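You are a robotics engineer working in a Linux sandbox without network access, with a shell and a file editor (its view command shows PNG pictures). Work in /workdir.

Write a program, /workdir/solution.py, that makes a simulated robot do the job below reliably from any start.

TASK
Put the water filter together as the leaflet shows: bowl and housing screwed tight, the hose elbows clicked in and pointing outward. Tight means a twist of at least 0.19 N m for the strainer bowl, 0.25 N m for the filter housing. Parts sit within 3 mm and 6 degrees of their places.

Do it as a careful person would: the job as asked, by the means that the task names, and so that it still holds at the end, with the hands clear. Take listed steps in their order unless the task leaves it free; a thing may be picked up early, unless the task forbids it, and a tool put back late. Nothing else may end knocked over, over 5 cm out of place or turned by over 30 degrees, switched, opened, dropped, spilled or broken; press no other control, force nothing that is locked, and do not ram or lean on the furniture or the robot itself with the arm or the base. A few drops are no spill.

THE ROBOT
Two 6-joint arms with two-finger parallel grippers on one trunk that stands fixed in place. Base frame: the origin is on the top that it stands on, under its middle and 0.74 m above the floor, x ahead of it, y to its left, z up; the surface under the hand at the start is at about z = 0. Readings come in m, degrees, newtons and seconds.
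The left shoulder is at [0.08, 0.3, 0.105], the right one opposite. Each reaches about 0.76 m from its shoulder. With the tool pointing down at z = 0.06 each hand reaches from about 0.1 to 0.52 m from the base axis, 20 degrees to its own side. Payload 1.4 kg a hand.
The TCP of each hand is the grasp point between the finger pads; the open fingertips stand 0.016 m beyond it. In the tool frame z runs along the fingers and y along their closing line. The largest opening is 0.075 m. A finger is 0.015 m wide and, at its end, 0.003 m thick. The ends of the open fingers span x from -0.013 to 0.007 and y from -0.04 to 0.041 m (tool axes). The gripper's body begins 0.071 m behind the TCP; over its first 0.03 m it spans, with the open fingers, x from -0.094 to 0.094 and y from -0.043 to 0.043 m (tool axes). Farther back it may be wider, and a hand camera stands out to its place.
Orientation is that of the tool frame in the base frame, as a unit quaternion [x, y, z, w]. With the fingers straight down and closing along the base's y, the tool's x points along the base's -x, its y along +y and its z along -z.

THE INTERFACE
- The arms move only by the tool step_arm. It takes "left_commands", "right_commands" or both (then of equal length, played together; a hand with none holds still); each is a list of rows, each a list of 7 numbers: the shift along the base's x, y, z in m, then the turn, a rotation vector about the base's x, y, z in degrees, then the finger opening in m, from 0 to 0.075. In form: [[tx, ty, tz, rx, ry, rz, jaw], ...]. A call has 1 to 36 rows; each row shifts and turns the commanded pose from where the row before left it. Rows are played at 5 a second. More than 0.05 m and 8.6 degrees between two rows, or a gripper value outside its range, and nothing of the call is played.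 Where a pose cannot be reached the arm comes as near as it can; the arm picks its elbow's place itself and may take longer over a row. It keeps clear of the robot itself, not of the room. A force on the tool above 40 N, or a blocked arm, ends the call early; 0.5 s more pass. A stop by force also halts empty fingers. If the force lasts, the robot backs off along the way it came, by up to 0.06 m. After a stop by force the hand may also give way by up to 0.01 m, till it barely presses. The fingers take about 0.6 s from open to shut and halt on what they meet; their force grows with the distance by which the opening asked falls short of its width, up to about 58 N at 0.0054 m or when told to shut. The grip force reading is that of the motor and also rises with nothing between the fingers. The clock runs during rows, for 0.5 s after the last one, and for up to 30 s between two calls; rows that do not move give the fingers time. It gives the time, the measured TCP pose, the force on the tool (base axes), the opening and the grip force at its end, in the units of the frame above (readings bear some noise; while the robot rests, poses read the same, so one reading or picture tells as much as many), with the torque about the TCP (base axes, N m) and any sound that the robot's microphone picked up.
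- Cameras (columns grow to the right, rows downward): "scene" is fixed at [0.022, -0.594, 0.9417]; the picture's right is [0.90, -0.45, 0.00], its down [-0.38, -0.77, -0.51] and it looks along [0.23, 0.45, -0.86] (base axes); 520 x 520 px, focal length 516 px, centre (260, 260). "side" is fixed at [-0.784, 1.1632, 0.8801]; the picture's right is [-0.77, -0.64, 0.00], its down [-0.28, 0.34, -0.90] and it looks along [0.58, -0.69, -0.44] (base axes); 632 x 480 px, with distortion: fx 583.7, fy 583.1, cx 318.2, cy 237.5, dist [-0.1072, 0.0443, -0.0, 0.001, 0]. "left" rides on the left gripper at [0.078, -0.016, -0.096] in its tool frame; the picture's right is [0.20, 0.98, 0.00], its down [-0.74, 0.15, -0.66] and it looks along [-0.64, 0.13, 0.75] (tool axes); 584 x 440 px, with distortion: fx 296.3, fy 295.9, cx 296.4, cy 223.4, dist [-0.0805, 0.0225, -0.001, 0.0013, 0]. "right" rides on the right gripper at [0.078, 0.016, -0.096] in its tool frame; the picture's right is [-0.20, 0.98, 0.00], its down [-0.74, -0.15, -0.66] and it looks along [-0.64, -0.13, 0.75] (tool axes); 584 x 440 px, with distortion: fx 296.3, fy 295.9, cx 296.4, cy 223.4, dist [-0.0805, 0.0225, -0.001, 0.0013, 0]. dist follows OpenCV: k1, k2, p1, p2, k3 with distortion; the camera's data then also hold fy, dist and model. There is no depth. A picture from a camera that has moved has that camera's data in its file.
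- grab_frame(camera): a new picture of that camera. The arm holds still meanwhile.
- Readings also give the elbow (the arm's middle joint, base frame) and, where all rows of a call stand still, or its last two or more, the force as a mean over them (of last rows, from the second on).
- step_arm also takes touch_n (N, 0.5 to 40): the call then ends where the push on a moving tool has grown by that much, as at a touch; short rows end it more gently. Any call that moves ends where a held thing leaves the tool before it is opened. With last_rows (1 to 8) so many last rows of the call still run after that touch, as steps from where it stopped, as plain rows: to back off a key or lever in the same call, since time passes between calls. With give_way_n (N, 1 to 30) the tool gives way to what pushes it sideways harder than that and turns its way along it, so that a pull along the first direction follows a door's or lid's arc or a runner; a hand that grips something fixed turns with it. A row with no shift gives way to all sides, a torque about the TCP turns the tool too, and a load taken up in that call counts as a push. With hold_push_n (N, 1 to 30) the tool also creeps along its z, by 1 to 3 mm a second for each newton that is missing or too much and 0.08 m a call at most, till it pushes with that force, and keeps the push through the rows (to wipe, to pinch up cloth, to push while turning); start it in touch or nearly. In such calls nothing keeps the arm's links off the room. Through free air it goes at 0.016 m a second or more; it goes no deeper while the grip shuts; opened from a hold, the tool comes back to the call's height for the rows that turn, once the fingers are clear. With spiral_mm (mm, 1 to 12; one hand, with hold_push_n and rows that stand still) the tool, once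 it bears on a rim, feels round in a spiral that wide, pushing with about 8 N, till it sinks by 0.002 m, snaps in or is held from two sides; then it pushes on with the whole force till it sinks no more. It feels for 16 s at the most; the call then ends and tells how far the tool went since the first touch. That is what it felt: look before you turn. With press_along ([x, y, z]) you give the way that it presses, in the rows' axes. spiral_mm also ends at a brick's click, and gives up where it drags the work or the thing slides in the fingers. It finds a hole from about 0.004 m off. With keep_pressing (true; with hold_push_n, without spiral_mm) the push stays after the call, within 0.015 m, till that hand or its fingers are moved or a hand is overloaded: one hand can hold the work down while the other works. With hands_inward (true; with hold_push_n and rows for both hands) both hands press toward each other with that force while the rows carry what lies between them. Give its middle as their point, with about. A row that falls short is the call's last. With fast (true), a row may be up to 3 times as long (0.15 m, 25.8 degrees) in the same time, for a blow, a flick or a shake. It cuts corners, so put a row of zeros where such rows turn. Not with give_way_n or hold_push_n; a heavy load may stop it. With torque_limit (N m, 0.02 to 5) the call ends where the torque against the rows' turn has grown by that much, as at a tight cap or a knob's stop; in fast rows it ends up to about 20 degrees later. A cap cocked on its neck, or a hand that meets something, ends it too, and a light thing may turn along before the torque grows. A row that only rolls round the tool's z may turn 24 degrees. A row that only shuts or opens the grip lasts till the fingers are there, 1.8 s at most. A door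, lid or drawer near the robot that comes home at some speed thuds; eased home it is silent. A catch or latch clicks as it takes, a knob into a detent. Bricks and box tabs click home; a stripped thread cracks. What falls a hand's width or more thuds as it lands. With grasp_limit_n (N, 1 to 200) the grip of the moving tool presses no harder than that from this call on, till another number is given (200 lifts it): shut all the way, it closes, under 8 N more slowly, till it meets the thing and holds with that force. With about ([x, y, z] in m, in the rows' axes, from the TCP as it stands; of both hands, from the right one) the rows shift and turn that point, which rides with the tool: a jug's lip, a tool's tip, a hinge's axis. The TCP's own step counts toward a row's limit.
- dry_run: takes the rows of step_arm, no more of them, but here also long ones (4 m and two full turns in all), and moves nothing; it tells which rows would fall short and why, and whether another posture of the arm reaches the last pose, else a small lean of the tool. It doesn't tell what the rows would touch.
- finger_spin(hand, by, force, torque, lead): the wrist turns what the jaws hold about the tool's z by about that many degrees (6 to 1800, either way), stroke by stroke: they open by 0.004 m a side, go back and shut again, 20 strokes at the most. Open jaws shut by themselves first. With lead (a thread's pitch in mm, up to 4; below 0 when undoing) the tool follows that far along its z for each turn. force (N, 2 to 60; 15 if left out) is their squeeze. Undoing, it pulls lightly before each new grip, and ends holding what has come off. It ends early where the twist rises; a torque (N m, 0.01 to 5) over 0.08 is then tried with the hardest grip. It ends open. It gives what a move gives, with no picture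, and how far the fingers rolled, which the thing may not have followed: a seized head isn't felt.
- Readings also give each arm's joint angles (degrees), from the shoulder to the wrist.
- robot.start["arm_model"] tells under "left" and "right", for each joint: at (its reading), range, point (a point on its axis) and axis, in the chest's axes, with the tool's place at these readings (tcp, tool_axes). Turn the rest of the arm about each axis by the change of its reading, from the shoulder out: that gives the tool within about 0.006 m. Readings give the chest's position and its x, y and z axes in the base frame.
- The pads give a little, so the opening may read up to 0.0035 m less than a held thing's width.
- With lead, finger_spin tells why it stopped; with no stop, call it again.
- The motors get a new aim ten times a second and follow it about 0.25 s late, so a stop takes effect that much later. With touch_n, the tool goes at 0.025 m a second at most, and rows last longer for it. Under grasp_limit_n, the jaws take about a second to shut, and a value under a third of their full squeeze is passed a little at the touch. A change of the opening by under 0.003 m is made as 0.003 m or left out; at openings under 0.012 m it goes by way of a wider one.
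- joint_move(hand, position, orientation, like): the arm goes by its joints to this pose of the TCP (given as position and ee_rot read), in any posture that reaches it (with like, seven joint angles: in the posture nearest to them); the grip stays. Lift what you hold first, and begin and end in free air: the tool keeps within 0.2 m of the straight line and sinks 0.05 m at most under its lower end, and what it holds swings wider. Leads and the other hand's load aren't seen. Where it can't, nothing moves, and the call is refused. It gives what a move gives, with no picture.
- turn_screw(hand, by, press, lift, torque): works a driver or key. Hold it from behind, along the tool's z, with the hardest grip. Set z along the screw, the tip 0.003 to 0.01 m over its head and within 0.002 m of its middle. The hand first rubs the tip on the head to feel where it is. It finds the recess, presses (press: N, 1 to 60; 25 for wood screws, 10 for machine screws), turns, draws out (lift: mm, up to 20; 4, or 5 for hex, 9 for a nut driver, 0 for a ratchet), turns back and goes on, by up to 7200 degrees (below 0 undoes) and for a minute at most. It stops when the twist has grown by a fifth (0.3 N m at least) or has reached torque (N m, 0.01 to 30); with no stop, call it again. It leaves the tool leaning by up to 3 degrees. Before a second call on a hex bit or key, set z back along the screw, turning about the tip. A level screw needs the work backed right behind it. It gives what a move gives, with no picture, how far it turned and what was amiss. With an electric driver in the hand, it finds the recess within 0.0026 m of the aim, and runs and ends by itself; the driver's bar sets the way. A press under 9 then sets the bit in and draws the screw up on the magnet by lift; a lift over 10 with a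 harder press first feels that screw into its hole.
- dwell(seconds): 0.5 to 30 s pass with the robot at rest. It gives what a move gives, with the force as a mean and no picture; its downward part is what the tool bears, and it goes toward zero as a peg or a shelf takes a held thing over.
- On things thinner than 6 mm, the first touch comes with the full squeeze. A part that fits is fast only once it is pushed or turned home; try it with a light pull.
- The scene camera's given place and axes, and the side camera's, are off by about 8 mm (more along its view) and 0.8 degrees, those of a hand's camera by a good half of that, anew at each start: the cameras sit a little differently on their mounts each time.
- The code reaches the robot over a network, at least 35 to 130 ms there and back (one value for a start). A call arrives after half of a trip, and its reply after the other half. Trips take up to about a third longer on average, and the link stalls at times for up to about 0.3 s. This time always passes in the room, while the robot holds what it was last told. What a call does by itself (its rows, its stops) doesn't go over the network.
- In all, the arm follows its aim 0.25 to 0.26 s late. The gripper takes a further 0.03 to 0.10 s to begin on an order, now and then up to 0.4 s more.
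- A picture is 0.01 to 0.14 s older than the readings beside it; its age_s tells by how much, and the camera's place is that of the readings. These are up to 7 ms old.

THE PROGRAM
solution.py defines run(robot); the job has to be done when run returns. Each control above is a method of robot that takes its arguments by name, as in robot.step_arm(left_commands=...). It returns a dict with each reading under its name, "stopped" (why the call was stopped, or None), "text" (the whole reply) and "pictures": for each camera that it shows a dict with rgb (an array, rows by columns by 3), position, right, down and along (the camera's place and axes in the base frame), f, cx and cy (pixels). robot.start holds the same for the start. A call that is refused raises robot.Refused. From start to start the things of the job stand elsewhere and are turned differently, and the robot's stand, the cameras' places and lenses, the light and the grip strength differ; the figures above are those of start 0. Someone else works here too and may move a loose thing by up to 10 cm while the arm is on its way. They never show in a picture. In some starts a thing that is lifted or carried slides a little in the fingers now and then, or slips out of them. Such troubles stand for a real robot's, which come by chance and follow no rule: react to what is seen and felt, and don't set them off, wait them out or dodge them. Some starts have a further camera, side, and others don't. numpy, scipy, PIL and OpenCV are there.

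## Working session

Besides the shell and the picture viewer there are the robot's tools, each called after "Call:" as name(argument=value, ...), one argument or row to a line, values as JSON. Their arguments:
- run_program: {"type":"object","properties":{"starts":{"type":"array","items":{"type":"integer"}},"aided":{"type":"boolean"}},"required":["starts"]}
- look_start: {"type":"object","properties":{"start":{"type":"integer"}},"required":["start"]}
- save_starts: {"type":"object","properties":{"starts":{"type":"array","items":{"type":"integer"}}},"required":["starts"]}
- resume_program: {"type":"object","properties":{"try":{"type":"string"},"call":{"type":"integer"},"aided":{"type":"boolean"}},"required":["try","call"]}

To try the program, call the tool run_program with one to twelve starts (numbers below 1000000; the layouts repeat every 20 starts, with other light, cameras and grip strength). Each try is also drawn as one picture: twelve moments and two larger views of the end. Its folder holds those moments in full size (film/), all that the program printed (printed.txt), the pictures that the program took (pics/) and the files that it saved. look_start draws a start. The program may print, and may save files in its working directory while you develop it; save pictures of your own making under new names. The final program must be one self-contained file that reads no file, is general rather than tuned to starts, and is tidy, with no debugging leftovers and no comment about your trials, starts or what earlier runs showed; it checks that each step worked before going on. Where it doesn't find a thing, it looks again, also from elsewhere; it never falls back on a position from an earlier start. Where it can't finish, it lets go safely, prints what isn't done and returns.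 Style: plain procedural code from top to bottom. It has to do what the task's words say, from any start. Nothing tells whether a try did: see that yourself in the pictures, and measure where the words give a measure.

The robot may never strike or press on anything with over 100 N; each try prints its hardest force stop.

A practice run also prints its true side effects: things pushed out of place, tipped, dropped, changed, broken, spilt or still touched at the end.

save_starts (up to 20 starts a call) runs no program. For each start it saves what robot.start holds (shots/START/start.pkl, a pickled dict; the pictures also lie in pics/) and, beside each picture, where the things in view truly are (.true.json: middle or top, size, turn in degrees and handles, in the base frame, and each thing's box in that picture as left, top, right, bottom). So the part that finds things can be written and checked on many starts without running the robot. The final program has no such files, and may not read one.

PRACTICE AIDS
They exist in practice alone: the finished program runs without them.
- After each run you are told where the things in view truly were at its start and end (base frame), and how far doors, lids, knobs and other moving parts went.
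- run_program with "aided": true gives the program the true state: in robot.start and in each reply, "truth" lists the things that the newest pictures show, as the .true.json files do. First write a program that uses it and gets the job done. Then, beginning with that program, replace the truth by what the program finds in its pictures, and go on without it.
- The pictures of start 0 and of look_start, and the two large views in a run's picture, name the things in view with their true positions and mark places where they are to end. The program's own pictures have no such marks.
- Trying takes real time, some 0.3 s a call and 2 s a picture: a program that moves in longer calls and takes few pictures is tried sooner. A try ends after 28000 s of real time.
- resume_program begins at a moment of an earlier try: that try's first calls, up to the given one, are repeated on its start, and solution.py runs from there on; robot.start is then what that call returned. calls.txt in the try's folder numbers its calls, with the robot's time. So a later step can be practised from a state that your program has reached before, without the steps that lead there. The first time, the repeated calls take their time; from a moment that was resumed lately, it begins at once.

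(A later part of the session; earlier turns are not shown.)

```bash
cd /workdir/dev; ls; wc -l src/*; cat /tmp/bash_jobs.1000/abbb714c0e73/stdout | tail -40; ls /workdir/runs | tail -20
```

```text
build.py
cal007.pkl
calls.py
crop.py
ed.py
g_common.py
g_fing.py
g_head.py
g_head2.py
gfit.py
ground.py
head_fit.pkl
kfit.py
ld.py
load.py
log.sh
mc.py
mc2.py
mont.py
sfm1.py
sfm2.py
sfm_g.pkl
sfm_out.pkl
src
t1.py
t10.py
t11.py
t12.py
t13.py
t14.py
t15.py
t16.py
t17.py
t18.py
t19.py
t2.py
t20.py
t21.py
t22.py
t23.py
t24.py
t25.py
t26.py
t27.py
t28.py
t29.py
t3.py
t30.py
t31.py
t32.py
t33.py
t34.py
t35.py
t36.py
t37.py
t38.py
t39.py
t4.py
t40.py
t41.py
t42.py
t43.py
t44.py
t45.py
t46.py
t47.py
t48.py
t5.py
t6.py
t7.py
t8.py
t9.py
tt.py
x
    18 src/00_head.py
    87 src/10_geometry.py
    74 src/15_solids.py
   103 src/20_arm.py
   255 src/30_vision.py
    93 src/35_hand.py
   131 src/40_motion.py
   122 src/50_head.py
   158 src/55_parts.py
   127 src/58_space.py
   250 src/60_look.py
   100 src/65_survey.py
   188 src/70_grasp.py
   317 src/75_handle.py
   227 src/80_screw.py
    67 src/85_steps.py
    24 src/90_run.py
  2341 total
029_start14 l0.15/l75/w12+8R r0.70/l50/w48+16  16
030_start34 l0.46/l75/w20+16R l0.68/l50/w48+16  11
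[[ 0.6134 -0.0764  0.7861 -0.0621]
 [-0.7799  0.0985  0.6181  0.0704]
 [-0.1247 -0.9922  0.0009  0.0101]
 [ 0.      0.      0.      1.    ]]
030_start15 l0.24/l90/w29+16R l0.67/l50/w48+16  13
030_start16 l0.44/l90/w20+16R l0.67/l50/w48+16  12
030_start18 l0.36/l-90/w11+16R l0.67/l50/w48+16  10
030_start18 FAIL no hand can bring the orange elbow from where it lies to its place 4
020_start4 ST:BO:l0.57/l-79/w48+16 RI:CA:HO:r0.44/l90/w57+16R EL:r0.39/l-90/w47+16R EL:l0.50/l90/w20+16R  62
021_start4 ST:BO:l0.35/l101/w48+16R RI:CA:HO:r0.48/l68/w57+16 EL:r0.39/l-90/w47+16R EL:l0.50/l90/w20+16R  48
021_start5 ST:BO:RI:CA:HO:r0.40/l50/w57+16 EL:l0.39/l105/w20+16R EL:l0.50/l90/w20+16R  39
022_start10 ST:BO:RI:CA:HO:r0.56/l-79/w57+16 EL:EL:l0.39/l-90/w47+16R  25
022_start6 ST:BO:l0.34/l112/w48+16R RI:CA:HO:EL:l0.46/l90/w20+16R EL:l0.34/l-90/w11+16R  42
022_start7 ST:BO:RI:CA:HO:EL:l0.44/l-90/w47+16R EL:l0.51/l90/w20+16R  37
022_start8 ST:BO:l0.58/l-79/w48+16 RI:CA:HO:EL:l0.42/l90/w20+16R EL: 23
025_start1 ST:BO:l0.58/l-79/w48+16 RI:CA:HO:EL:EL: 17
025_start2 ST:BO:l0.48/l-79/w48+16 RI:CA:HO:r0.49/l-79/w57+16 EL:EL:l0.40/l68/w48+16R  26
025_start3 ST:BO:l0.46/l-68/w48+16 RI:CA:HO:r0.43/l-101/w57+16R EL:l0.44/l-90/w47+16R EL:l0.55/l-58/w48+16  36
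025_start9 ST:BO:l0.44/l-101/w48+16R RI:CA:HO:EL:l0.46/l-90/w47+16R EL:l0.34/l-101/w48+16R  45
029_start11 ST:BO:RI:CA:HO:EL:EL:r0.47/l75/w20+16R  31
029_start12 ST:BO:l0.58/l-79/w48+16 RI:CA:HO:EL:EL:l0.42/l50/w48+16  14
029_start13 ST:BO:l0.42/l112/w48+16R RI:CA:HO:r0.51/l42/w57+16 EL:l0.28/l-125/w48+16R EL:l0.49/l90/w20+16R  35
029_start14 ST:BO:l0.54/l68/w48+16R RI:CA:HO:EL:l0.48/l90/w20+16R EL:l0.22/l75/w12+16R  37
022_start8
023_start10
024_start10
025_start1
025_start2
025_start3
025_start9
026_start9
027_start9
028_start9
029_start11
029_start12
029_start13
029_start14
030_start15
030_start16
030_start17
030_start18
030_start19
030_start34
```

```bash
cd /workdir/dev; cat src/75_handle.py
```

```text
# ---------------------------------------------------------------- finding a part again

END_ON = {BOWL: 0.52, HOUSING: 0.83}   # cosine between a part's axis and the best line of sight to its ends


def points_on(name):
    return apply(things[name], skin(SOLIDS[name], extent_of(name) / 3))


def close_views(name, count=2):
    """Views of the place where a thing was last seen, from different sides; of the bowl, across its axis."""
    def bonus(hand, q, eyes):
        along = abs(unit(eyes - middle_of(name)) @ things[name][:3, 2])
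        return from_another_side(middle_of(name), views, 0.5)(hand, q, eyes) - 0.8 * along * (name == BOWL)

    views = []
    for _ in range(count):
        view = look_at(free_hands(), points_on(name), (0.13, 0.22), (42, 88), without=(name, RING if name == REST else None), bonus=bonus)
        views += [view] if view is not None else []
    return views


def search_for(name):
    """Looks for a part all over the bench, first where it was last seen."""
    last = middle_of(name) if name in things else np.array([0.3, 0, 0])
    things.pop(name, None)
    for hand in free_hands():
        park(hand)
    job["unknown"], views, found = 0.1, [], False
    for _ in range(2):
        unseen = weights_about(last, 0.2)
        while not found and cover(unseen, views, 2):
            share, pose, _ = find_in(name, views[-2:], views)
            found = is_sure(name, share + 0.08)
    job["unknown"] = 0.0
    require(found, f"the {name} was not found")
    things[name] = pose


def reversed_pose(name, pose):
    return pose @ shift(z=SIZE[name][1]) @ turned(Y, math.pi)


def end_vote(name, view):
    """Above zero if a view along the bowl or the housing agrees with its pose about which end is open.
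    The housing's bore is darker than its rim. From the clear bowl's open end the rim shows as a
    band with less blue; from its other end the opening is a pale disc."""
    camera, middle = camera_of(view), middle_of(name)
    along = unit(camera[:3, 3] - middle) @ things[name][:3, 2]
    near = frame(axes(-np.sign(along) * things[name][:3, 2], camera[:3, 3] - middle), middle) @ shift(z=-MIDDLE[name][2])

    def tint(points):
        uv = pixels(view, apply(inv(camera) @ near, np.array(points) * MM))
        free = ~lookup(view["mask"], uv, True)
        return np.median([lookup(plane, uv[free], 0) for plane in colours(view)], 1) if free.mean() > 0.5 else np.full(3, np.nan)

    if name == HOUSING:
        light, _, blue = tint(circle(0, 0, 0, 26, BLUE)[:, :3]) - tint(circle(0, 0, 0, 16, BLUE)[:, :3])
        votes = np.clip([(light + blue - 0.22) / 0.1], -3, 3)
    else:
        blue = np.array([tint([[r * math.cos(a), r * math.sin(a), 0] for a in np.linspace(-1, 1, 23)])[2] for r in range(12, 30)])
        band = np.max([min(blue[k - 6:k].max(), blue[k:k + 7].max()) - blue[k] for k in range(6, 12)])
        patch = [(k, y) for k in np.linspace(0, 1, 5) for y in range(-9, 10, 2)]
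        _, red, blue = tint([[14 * k - 10, y, 58] for k, y in patch]) - tint([[-20, y, 42 + 7 * k] for k, y in patch])
        votes = np.clip([(band - 0.065) / 0.03, (blue - red + 0.19) / 0.05], -1.5, 1.5)
    return -np.sign(along) * np.nansum(votes) * (abs(abs(along) - END_ON[name]) < 0.17)


def find_open_end(name, views):
    """Turns a hollow part's pose the right way round. Adds the views that it takes."""
    def bonus(hand, q, eyes):
        return (from_another_side(middle_of(name), views, 0.3)(hand, q, eyes)
                - 2 * abs(abs(unit(eyes - middle_of(name)) @ things[name][:3, 2]) - END_ON[name]))

    for attempt in range(5):
        view = look_at(free_hands(), points_on(name), (0.13, 0.2), (32, 70), bonus=bonus, without=(name,))
        views += [view] if view is not None else []
        things[name] = fit_thing(name, things[name], views, (5, 3, 2))[1]
        vote = sum(end_vote(name, view) for view in views)
        if attempt and abs(vote) > 3.5:
            break
    if vote < 0:
        things[name] = fit_thing(name, reversed_pose(name, things[name]), views, (5, 3, 2))[1]


def locate(name):
    """Finds where a loose part lies now. Returns the close views that show it there."""
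    for _ in range(4):
        if name in things:
            views = close_views(name)
            share, pose = fit_thing(name, things[name], views)
            if is_sure(name, share) and len(views) > 1 and is_plausible(name, pose, views):
                things[name] = pose
                return views
            share, pose, count = find_in(name, views, views)
            if is_sure(name, share + 0.08):
                things[name] = pose
                continue
        search_for(name)
    raise Unfinished(f"the {name} can't be made out")


# ---------------------------------------------------------------- taking and leaving a part

def still_holds(hand):
    arm = arms[hand]
    return arm["load"] is not None and -0.007 < arm["gap"] - arm["grasp"]["width"] < 0.004


def let_go(hand, opening=None):
    """Opens the hand; its load stays where it is."""
    arm = arms[hand]
    solids_of()
    arm["load"] = None
    set_jaw(hand, arm["grasp"]["opening"] if opening is None else opening)


def back_off(hand):
    glide(hand, tool_now(hand) @ shift(z=-BACK_OFF), step=0.01)


def centred(in_hand, grasp):
    """A part's pose in the hand after the closing fingers have squared and centred it."""
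    contact = in_hand @ grasp["pose"]
    squared = rotm(np.cross(contact[:3, 1], [0, 1, 0])) @ contact[:3, :3]
    return frame(squared, contact[:3, 3] * [1, 0, 1]) @ inv(grasp["pose"])


def close_on(hand, name, grasp, force):
    arm = arms[hand]
    set_jaw(hand, 0.0, grasp_limit_n=force)
    play(hand, [arm["aim"]])
    arm.update(load=name, grasp=grasp)
    arm["in hand"] = arm["as grasped"] = centred(inv(tool_now(hand)) @ things[name], grasp)
    return still_holds(hand)


def come_to(hand, tool, opening):
    """Brings the open hand in front of where it is to grasp. Tells whether it got there."""
    park(OTHER[hand])
    before = tool @ shift(z=-BACK_OFF)
    if go(hand, joints_for(hand, before), opening) and settle(hand, before, tolerance=1.5 * MM) < 0.005:
        return True
    shun(hand, tool)
    return False


def reach_in(hand, tool):
    reply = glide(hand, tool, step=0.008, touch_n=10)
    return (not reply["cut"] or norm(tool_now(hand)[:3, 3] - tool[:3, 3]) < 0.004) and settle(hand, tool, tolerance=0.7 * MM) < 0.004


def pick(name, plan, views):
    """Takes the part up as planned, if a last look shows it where it was. Tells whether it is in the hand."""
    hand, grasp = plan["hand"], plan["grasp"]
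    if not come_to(hand, plan["here"] @ grasp["pose"], grasp["opening"]):
        return False
    view = snap(hand)
    share, _ = fit_thing(name, plan["here"], [view], (6, 4, 2), view)
    _, pose = fit_thing(name, plan["here"], views + [view], (6, 4, 3, 2), view)
    if is_sure(name, share + 0.2) and norm(apply(pose, MIDDLE[name]) - middle_of(name)) < 0.008:
        things[name] = pose
        tool = pose @ grasp["pose"]
        below = lowest_of(name, pose).clip(-0.005, 0.002) + MM - apply(tool, hand_corners(hand, grasp["opening"]))[:, 2].min()
        if reach_in(hand, shift(z=max(below, 0)) @ tool) and close_on(hand, name, grasp, GRIP_FORCE[name]):
            glide(hand, shift(z=lift_for(name)) @ tool_now(hand), step=0.01)
            if still_holds(hand):
                return True
        set_jaw(hand, grasp["opening"])
        arms[hand]["load"] = None
        back_off(hand)
    shun(hand, plan["here"] @ grasp["pose"])
    return False


def sight_by_head(view, name):
    """Like sight_of, with the camera's pose made more exact by the head's edges in the picture."""
    camera, screens = camera_of(view), screens_in(view, (name,))
    pose, _, share, count = fit_pose(things["head"], spread(0.8 * MM, 0.15 * DEG, inv(camera) @ things["head"]), head_outline,
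                                     [(view, camera, screens_in(view, ("head",)), 0)], (4, 2, 2))
    return (view, things["head"] @ inv(pose) @ camera, screens, 0.2) if share > 0.6 and count > 30 else (view, camera, screens, 1.0)


def measure_load(hand, views):
    """Finds how the part sits in the hand: about as it was grasped, unless it has plainly
    slid or swung since. Tells whether the views show it there."""
    arm = arms[hand]
    name, tool = arm["load"], tool_now(hand)
    sights = [sight_by_head(view, name) for view in views]

    def fit(slide, swing, reaches):
        spin = 6 * DEG if name in ELBOWS and arm["grasp"]["width"] < 0.03 else max(DEG, swing / 3)
        prior = spread((slide, 0.6 * MM, slide), (max(DEG, swing / 4), swing, spin), arm["as grasped"])
        return fit_part(name, tool @ arm["as grasped"], prior, sights, reaches)

    share, pose = fit(1.5 * MM, 2 * DEG, (6, 4, 2, 2))
    for reaches in ((12, 8, 5, 3, 2), (24, 18, 12, 8, 5, 3, 2)):
        if len(views) > 1 and not is_sure(name, share - 0.05):
            slid = fit(reaches[0] * 0.4 * MM, reaches[0] * 0.7 * DEG, reaches)
            if slid[0] > share + 0.1 and is_sure(name, slid[0] + 0.1):
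                share, pose = slid
                arm["as grasped"] = inv(tool) @ pose
    if is_sure(name, share + 0.2):
        arm["in hand"] = inv(tool) @ pose
    return is_sure(name, share + 0.2)


def tool_for(hand, pose):
    """The tool's pose that brings its load to this pose."""
    return pose @ inv(arms[hand]["in hand"])


def watch(hand, height):
    """Sets the other hand's camera to see the lower end of this hand's load, and what is below it."""
    name, eye = arms[hand]["load"], (tool_now(hand) @ mount_of(hand))[:3, 3]
    solids_of()
    foot = things[name][:3, 3]
    points = np.vstack([circle(0, 0, z, extent_of(name) / 3, LIGHT, 8)[:, :3] for z in (-0.01, 0.005, height)]) + foot

    def across(hand, q, eyes):
        return 0.5 * abs(np.cross(unit((eyes - foot) * [1, 1, 0]), unit((eye - foot) * [1, 1, 0]))[:, 2])

    return look_at([OTHER[hand]], points, (0.13, 0.24), (12, 50), bonus=across, without=(name, "head", GAUZE, CARTRIDGE))


def line_up(hand, pose, tolerance):
    """Brings the held part to this pose, checked by both cameras. Tells whether it is there.
    The clear bowl doesn't show against the head: it goes by its grasp."""
    arm, watched, off = arms[hand], False, math.inf
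    for attempt in range(5):
        if attempt:
            glide(hand, tool_for(hand, pose), step=0.008)
        settle(hand, tool_for(hand, pose), arm["in hand"][:3, 3], tolerance / 2)
        if arm["load"] != BOWL:
            side = snap(OTHER[hand]) if watched else watch(hand, 0.03)
            watched = side is not None
            if not still_holds(hand) or not measure_load(hand, [snap(hand)] + [side] * watched):
                off = math.inf
                break
        off = difference(pose, load_now(hand))
        off = max(norm(off[:2]), 0.03 * norm(off[3:5]))
        if off < tolerance * (0.8 + 0.2 * attempt):
            break
    park(OTHER[hand])
    return still_holds(hand) and off < 3 * MM


def carry(hand, pose):
    """Carries the load to this pose by a clear way."""
    return go(hand, joints_for(hand, tool_for(hand, pose))) and still_holds(hand)


def lower(hand, pose, force=4):
    """Lowers the load toward this pose. Tells whether it got there, or nearly, before it touched something."""
    return not glide(hand, tool_for(hand, pose), step=0.004, touch_n=force)["cut"] or load_now(hand)[2, 3] < pose[2, 3] + 0.004


def put_down(hand, pose=None):
    """Sets the load down on the bench at this pose, or else right below; looks for one that has slipped out."""
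    name = arms[hand]["load"]
    if pose is not None and still_holds(hand) and carry(hand, shift(z=0.025) @ pose):
        settle(hand, tool_for(hand, shift(z=0.025) @ pose), tolerance=MM)
    if still_holds(hand):
        now = load_now(hand)
        lower(hand, shift(z=-0.008 - lowest_of(name, now)) @ now, 3)
        let_go(hand)
        back_off(hand)
    else:
        let_go(hand)
        search_for(name)


def set_aside(hand):
    """Puts the load down at a free spot: lying if its open end has to be told again,
    and just as it is held if there is no better way."""
    arm = arms[hand]
    name, best = arm["load"], (0, None)
    held = load_now(hand)
    held = shift(*-apply(held, MIDDLE[name])[:2], 0.012 - lowest_of(name, held)) @ held
    ways = [(1 if (rest[2, 2] > 0.9) != (name in END_ON) else 0.3, poses) for rest, poses in resting_poses(name)]
    ways.append((0.05, frame(None, free_spots(name))[:, None] @ turned(Z, np.radians(np.arange(0, 360, 30))) @ held))
    for worth, poses in ways:
        ease = worth * ease_of(hand, name, dict(arm["grasp"], pose=inv(arm["in hand"])), poses, 0.04)
        best = max(best, (ease.max(), poses.reshape(-1, 4, 4)[ease.argmax()]), key=lambda option: option[0])
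    put_down(hand, best[1])


def fetch(name):
    """Gets a part into a hand that can take it to its place. Returns the hand, and the
    part's pose there as that hand can reach it."""
    known_end = False
    for _ in range(8):
        before = things.get(name)
        views = locate(name)
        known_end = known_end and angle(before[:3, 2], things[name][:3, 2]) < 30 * DEG
        if name in END_ON and not known_end and (name == HOUSING or abs(things[name][2, 2]) < 0.5):
            find_open_end(name, views)
        plan = plan_for(name)
        known_end = pick(name, plan, views)
        if known_end and plan["relay"]:
            put_down(plan["hand"], plan["there"])
        elif known_end:
            return plan["hand"], plan["there"]
    raise Unfinished(f"the {name} could not be picked up")


def move_out(name):
    """Lays an elbow in the open while a hand can still get at it."""
    for _ in range(3):
        if name not in things or not way_out(name):
            return
        views = locate(name)
        plan = way_out(name)
        if plan and pick(name, plan, views):
            put_down(plan["hand"], plan["there"])
```

```bash
cd /workdir/dev; cat src/80_screw.py; cat src/85_steps.py; cat src/90_run.py; cat x/full.py
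```

```text
# ---------------------------------------------------------------- checking a part on the head

def find_on_head(name, guess):
    """Looks at a part that should be about at this pose on the head; an elbow may be turned any way in its port.
    Returns how far it is off its seat, or None if it doesn't show there."""
    things[name], views, guesses = guess, [], [shift(z=up) @ guess for up in (0, 0.008, 0.016)]
    prior = spread((3 * MM, 3 * MM, 5 * MM), (4 * DEG, 4 * DEG, 15 * DEG), shift(*-MIDDLE[name]))
    if name in ELBOWS:
        prior = spread((0.5 * MM, 0.5 * MM, 4 * MM), (1.5 * DEG, 1.5 * DEG, 15 * DEG), shift(z=-0.012))
        guesses += [shift(z=up) @ guess @ turned(Z, a * DEG) for up in (0, 0.008) for a in range(10, 360, 20)]
    for _ in range(3):
        views += close_views(name)
        sights = [sight_by_head(view, name) for view in views[-4:]]
        for start in guesses:
            share, pose = fit_part(name, start, prior, sights, (12, 8, 5, 3, 2))
            if is_sure(name, share + 0.08):
                things[name] = pose
                return difference(seat_of(name), pose)
    return None


def is_seated(name, off):
    return off is not None and norm(off[:3]) < 2.2 * MM and norm(off[3:6 if name in ELBOWS else 5]) < 3.5 * DEG


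def is_home(name):
    return is_seated(name, find_on_head(name, seat_of(name)))


def touch_top(name, poses, gap, start, force):
    """Comes down from the height start on a part at one of these poses, with the fingertips
    this far apart along its y, till they meet it with this force. Returns the hand."""
    _, middle, half = SOLIDS[name][0]
    grasps = [dict(grasp_at(middle @ shift(z=half[2]), lean, (0.001, 0.016), gap, 1), opening=gap) for lean in (0, -10, 10, 20)]
    for _ in range(4):
        for _, hand, grasp, pose in holds_at(name, poses, start, product(arms, grasps))[:1]:
            tool = pose @ grasp["pose"]
            if come_to(hand, tool, gap):
                glide(hand, shift(z=start) @ tool, step=0.008)
                settle(hand, shift(z=start) @ tool)
                glide(hand, shift(z=-0.004) @ tool, step=0.004, touch_n=force)
                return hand
    raise Unfinished(f"no hand can press the {name} down")


def seat_ring(name):
    """Presses the ring down where it hangs on the boss. Tells whether it lies on the head."""
    for _ in range(6):
        seat, off = seat_of(name), find_on_head(name, seat_of(name))
        if off is None or is_seated(name, off):
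            return off is not None
        level = frame(axes(UP, seat[:3, :3] @ [off[3], off[4], 0]), seat[:3, 3]) @ turned(Z, np.radians([0, 180]))
        back_off(touch_top(name, level, 0.049, 0.022, 8))
    return False


# ---------------------------------------------------------------- screwing

STROKE_STEP = 6 * DEG
TIGHT = {BOWL: 0.19, HOUSING: 0.25}
TWIST_DOUBT = 0.15   # how much of a twist that is read may be the joints' friction, in N m
MOST_TURNS = 5.5


def longest_run(good):
    """The first index and the length of the longest run of True."""
    edges = np.flatnonzero(np.diff(np.r_[0, good, 0].astype(int))).reshape(-1, 2)
    return max(((a, b - a) for a, b in edges), key=lambda run: run[1], default=(0, 0))


def plan_strokes(name):
    """The hand and grasp that can turn an upright part farthest clockwise, and the tool's poses along that stroke."""
    radius, height = SIZE[name]
    poses = frame(None, things[name][:3, 3]) @ turned(Z, -np.arange(0, 4 * math.pi, STROKE_STEP))
    best = (0, None, None, None)
    for hand in arms:
        for lean in (0, 8, 16, 25, -8, -16, 35):
            grasp = grasp_at(shift(z=height - 0.016), lean, (-0.001, 0.004), 2 * radius, 1)
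            ease = np.tile(ease_of(hand, name, grasp, poses[:len(poses) // 2], 0.01), 2)
            first, count = longest_run(ease > 0.45)
            merit = min(count, 24) * (1 - abs(lean) / 70) * ease[first:first + count].sum() / max(count, 1)
            if merit > best[0]:
                first += max(count - 26, 0) // 2
                best = (merit, hand, grasp, poses[first:first + min(count, 26)] @ grasp["pose"])
    require(best[0] > 2, f"no hand can turn the {name}")
    return best[1:]


def stroke(hand, grasp, tools, force, press):
    """Grips, takes the tool through its poses while it presses down by so much, lets go and
    turns back. Returns the twist that it met at the end; None if the fingers found nothing.
    They roll off a part that resists more than their squeeze can bear."""
    arm = arms[hand]
    settle(hand, tools[0], tolerance=MM)
    set_jaw(hand, 0.0, grasp_limit_n=force)
    if abs(arm["gap"] - grasp["width"]) > 0.005:
        set_jaw(hand, grasp["opening"])
        return None
    play(hand, list(joints_for(hand, shift(z=-press) @ tools)))
    along = tool_now(hand)[:3, 2]
    twist = min(arm["torque"][2], arm["torque"] @ along / along[2]) if arm["gap"] > grasp["width"] - 0.005 else 1.1 * TWIST_DOUBT
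    set_jaw(hand, grasp["opening"])
    back = joints_for(hand, tools)
    play(hand, list(back[norm(back - arm["aim"]).argmin()::-1]))
    return twist


def feel_top(hand, name):
    """How far above its place the top of a part is that stands below this hand."""
    top = seat_of(name)[2, 3] + SIZE[name][1]
    set_jaw(hand, 0.0, grasp_limit_n=30)
    start = tool_now(hand)
    glide(hand, shift(z=top - 0.006 - fingertip_height(hand)) @ start, step=0.004, touch_n=4)
    felt = fingertip_height(hand) - top
    glide(hand, start, step=0.008)
    return felt


def screw_on(name, hand, grasp, tools):
    """Turns a part till it is tight. The fingers' squeeze limits the twist: they slip, and
    grip a little harder each time. Returns whether it is tight, and about how many turns it took."""
    force, turns, tight = 14, 0, False
    if reach_in(hand, tools[0]):
        while turns < MOST_TURNS and not tight:
            twist = stroke(hand, grasp, tools, force, 2.5 * MM)
            if twist is None:
                break
            tight = twist > TIGHT[name] + TWIST_DOUBT
            force = min(force * (1.2 if twist > TWIST_DOUBT else 1), 50)
            turns += (len(tools) - 1) * STROKE_STEP / (2 * math.pi) * (0.3 if twist > TWIST_DOUBT else 1)
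    back_off(hand)
    return tight, turns


def screw_tight(name):
    """Screws a part on that stands on its thread; one that binds too high up is undone
    and begun again. Tells whether it is tight and home; if not, it is left loose."""
    things[name] = at_height(seat_of(name), WAY_DOWN[name][2])
    for _ in range(3):
        hand, grasp, tools = plan_strokes(name)
        if not come_to(hand, tools[0], grasp["opening"]):
            continue
        tight, turns = screw_on(name, hand, grasp, tools)
        if tight and abs(feel_top(hand, name)) < 3.3 * MM:
            things[name] = seat_of(name)
            return True
        if turns and come_to(hand, tools[-1], grasp["opening"]) and reach_in(hand, tools[-1]):
            for _ in range(int(min(turns + 1, 4) * 2 * math.pi / ((len(tools) - 1) * STROKE_STEP)) + 1):
                stroke(hand, grasp, tools[::-1], 45, 0.0)
            back_off(hand)
    return False


# ---------------------------------------------------------------- turning an elbow outward and clicking it in

STIFFNESS = np.array([80, 80, 80, 10, 10, 10])   # of the joints, in N m a radian


def plan_twist(name, off):
    """Plans the twists that turn an elbow, which sits in its port and is off by this angle, outward.
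    Returns the hand and the grasp for the first of them, and the elbow's turns on its way."""
    holds, best = list(product(arms, upright_grasps() + spout_grasps())), (100, None, None, None)
    cannot_push = np.array([grasp["width"] < 0.015 for _, grasp in holds])
    for way in [off] + [off - math.copysign(2 * math.pi, off)] * bool(abs(off) > 20 * DEG):
        turns = np.linspace(way, 0, int(abs(way) / STROKE_STEP) + 2)
        eases = np.array([grasp["merit"] * ease_of(hand, name, grasp, seat_of(name) @ turned(Z, turns), 0.01) for hand, grasp in holds])
        ahead = np.zeros(len(turns))
        for k in reversed(range(len(turns) - 1)):
            trouble = (np.minimum.accumulate(eases[:, k:], 1)[:, 1:] + 1e-6) ** -0.5 + ahead[k + 1:]
            trouble[:, -1] += 2 * cannot_push
            ahead[k] = trouble.min()
        hold, steps = np.unravel_index(trouble.argmin(), trouble.shape)
        best = min(best, (ahead[0] + 0.1 * abs(way), *holds[hold], turns[:steps + 2]), key=lambda plan: plan[0])
    require(best[1], f"no hand can turn the {name}")
    return best[1:]


def has_clicked():
    return "snap" in job["heard"] or "click" in job["heard"]


def push(hand, point):
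    """Pushes straight down at this point of the tool, harder and harder till something clicks.
    The aim leads each joint by what its share of the force bends it."""
    arm, rest = arms[hand], arms[hand]["aim"]
    frames = links(base_of(hand), arm["q"])
    lead = np.array([T[:3, axis] @ np.cross(apply(frames[-1], point) - T[:3, 3], -UP) for T, axis in zip(frames, JOINT_AXIS)])
    for force in (8, 14, 20, 26, 31, 36):
        if has_clicked() or play(hand, joint_line(hand, arm["aim"], rest + force * lead / STIFFNESS, 0.004, 1.5 * DEG), rest=3)["cut"]:
            break
    play(hand, joint_line(hand, arm["aim"], rest, 0.008, 3 * DEG))


def twist_outward(name, off):
    """Turns an elbow toward its way, and if it gets there pushes it in the same grip."""
    hand, grasp, turns = plan_twist(name, off[5])
    tools = shift(z=off[2]) @ seat_of(name) @ turned(Z, turns) @ grasp["pose"]
    if not come_to(hand, tools[0], grasp["opening"]):
        return
    if reach_in(hand, tools[0]) and close_on(hand, name, grasp, 50):
        play(hand, list(joints_for(hand, tools)))
        settle(hand, tools[-1])
        if turns[-1] == 0 and grasp["width"] > 0.015:
            push(hand, inv(grasp["pose"])[:3, 3])
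    let_go(hand, grasp["opening"])
    back_off(hand)


def click_in(name):
    """Turns an elbow that stands in its port outward and pushes it home, from its top if need be.
    Tells whether it is there."""
    presses = 0
    for _ in range(9):
        off = find_on_head(name, shift(z=MM) @ frame(axes(UP, things[name][:3, 0]), seat_of(name)[:3, 3]))
        if off is None or is_seated(name, off) and has_clicked():
            return off is not None
        if abs(off[5]) > 2.5 * DEG:
            twist_outward(name, off)
            continue
        require(presses < 3, f"the {name} doesn't click in")
        hand = touch_top(name, seat_of(name) @ turned(Z, np.radians(np.arange(0, 360, 30))), 0.0, off[2] + 0.008, 3)
        push(hand, (0.001, 0, 0.016))
        back_off(hand)
        presses += 1
    return False


# ---------------------------------------------------------------- the steps of the leaflet

SHORT_OF_IT = {GAUZE: 0.003, BOWL: 0.01, CARTRIDGE: 0.003, HOUSING: 0.004} | dict.fromkeys(ELBOWS, 0.004)


def hold_at(hand, pose, tolerance):
    """Lowers the load to this pose. Returns how far it is still off."""
    lower(hand, pose)
    return settle(hand, tool_for(hand, pose), arms[hand]["in hand"][:3, 3], tolerance)


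def bring_down(hand, there):
    """Lines the load up over each narrow place and lowers it to where it is to be let go. Tells
    whether it got there. The finger inside the ring can't pass the top of the boss: it stops just above."""
    name = arms[hand]["load"]
    _, _, free, narrows = WAY_DOWN[name]
    for height, room in narrows:
        over = at_height(there, height + HOVER)
        if not lower(hand, over) or not line_up(hand, over, room):
            return False
    if name == RING:
        below = load_now(hand)[2, 3] - fingertip_height(hand)
        return hold_at(hand, at_height(there, free + max(below, 0)), 0.35 * MM) < 2 * MM and still_holds(hand)
    close = at_height(there, narrows[-1][0] + 2.5 * MM)
    for _ in range(2):
        hold_at(hand, close, 0.5 * MM)
        for feeling in ({}, dict(spiral_mm=3)):
            sink(hand, load_now(hand)[2, 3] - free + MM, **feeling)
            if not still_holds(hand) or load_now(hand)[2, 3] < free + SHORT_OF_IT[name]:
                return still_holds(hand)
    return False


def set_on(name):
    """Fetches a part and leaves it on the head. Tells whether that worked; if not, the part is on the bench."""
    hand, there = fetch(name)
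    above, job["heard"] = at_height(there, entry_height(name)), ""
    for _ in range(3):
        if not carry(hand, above):
            break
        if bring_down(hand, there):
            let_go(hand)
            back_off(hand)
            return True
        if still_holds(hand):
            glide(hand, shift(z=(above - load_now(hand))[2, 3]) @ tool_now(hand), step=0.005)
    if still_holds(hand):
        shun(hand, tool_for(hand, there))
    set_aside(hand)
    return False


def make_fast(name):
    """Does what is left to do for a part that has been set on the head. Tells whether it is home."""
    job["level"] = 0.0
    return (screw_tight if name in TIGHT else click_in if name in ELBOWS else seat_ring if name == RING else is_home)(name)


def install(name):
    for arm in arms.values():
        arm["failed"] = []
    for _ in range(4):
        if set_on(name) and make_fast(name):
            return
    raise Unfinished(f"the {name} doesn't go into its place")


def withdraw():
    """Puts down what the hands still hold and takes them away from the work."""
    for hand, arm in arms.items():
        try:
            if still_holds(hand):
                set_aside(hand)
            park(hand)
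        except (Unfinished, job["robot"].Refused) as trouble:
            print(f"The {hand} hand stays where it is: {trouble}")


def run(robot):
    set_up(robot)
    to_do = list(PARTS)
    try:
        survey()
        while to_do:
            install(to_do[0])
            to_do.pop(0)
    except (Unfinished, robot.Refused) as trouble:
        print(f"Stopped: {trouble}. Not fitted: {', '.join(to_do)}.")
    withdraw()
    if not to_do:
        print("The filter is put together.")
_set_on=set_on
def set_on(name):
    r=_set_on(name);mark(name+(' on' if r else ' aside'));return r
_pick=pick
def pick(name,plan,views):
    r=_pick(name,plan,views)
    return r
def body(robot):
    at=begin(robot)
    if at is None: survey();mark('survey');print('  found',len(things),'t',clock());at='survey'
    todo=list(PARTS)
    if at!='survey':
        name,_,how=at.rpartition(' ');todo=todo[todo.index(name)+(how=='done'):]
        if how=='on' and make_fast(name): mark(name+' done');todo.pop(0)
    for name in todo[:globals().get('STEPS',9)]:
        install(name);mark(name+' done');print('  t',clock(),'cpu',round(time.process_time()))
    for hand in arms: park(hand)
run=guarded(body)
```

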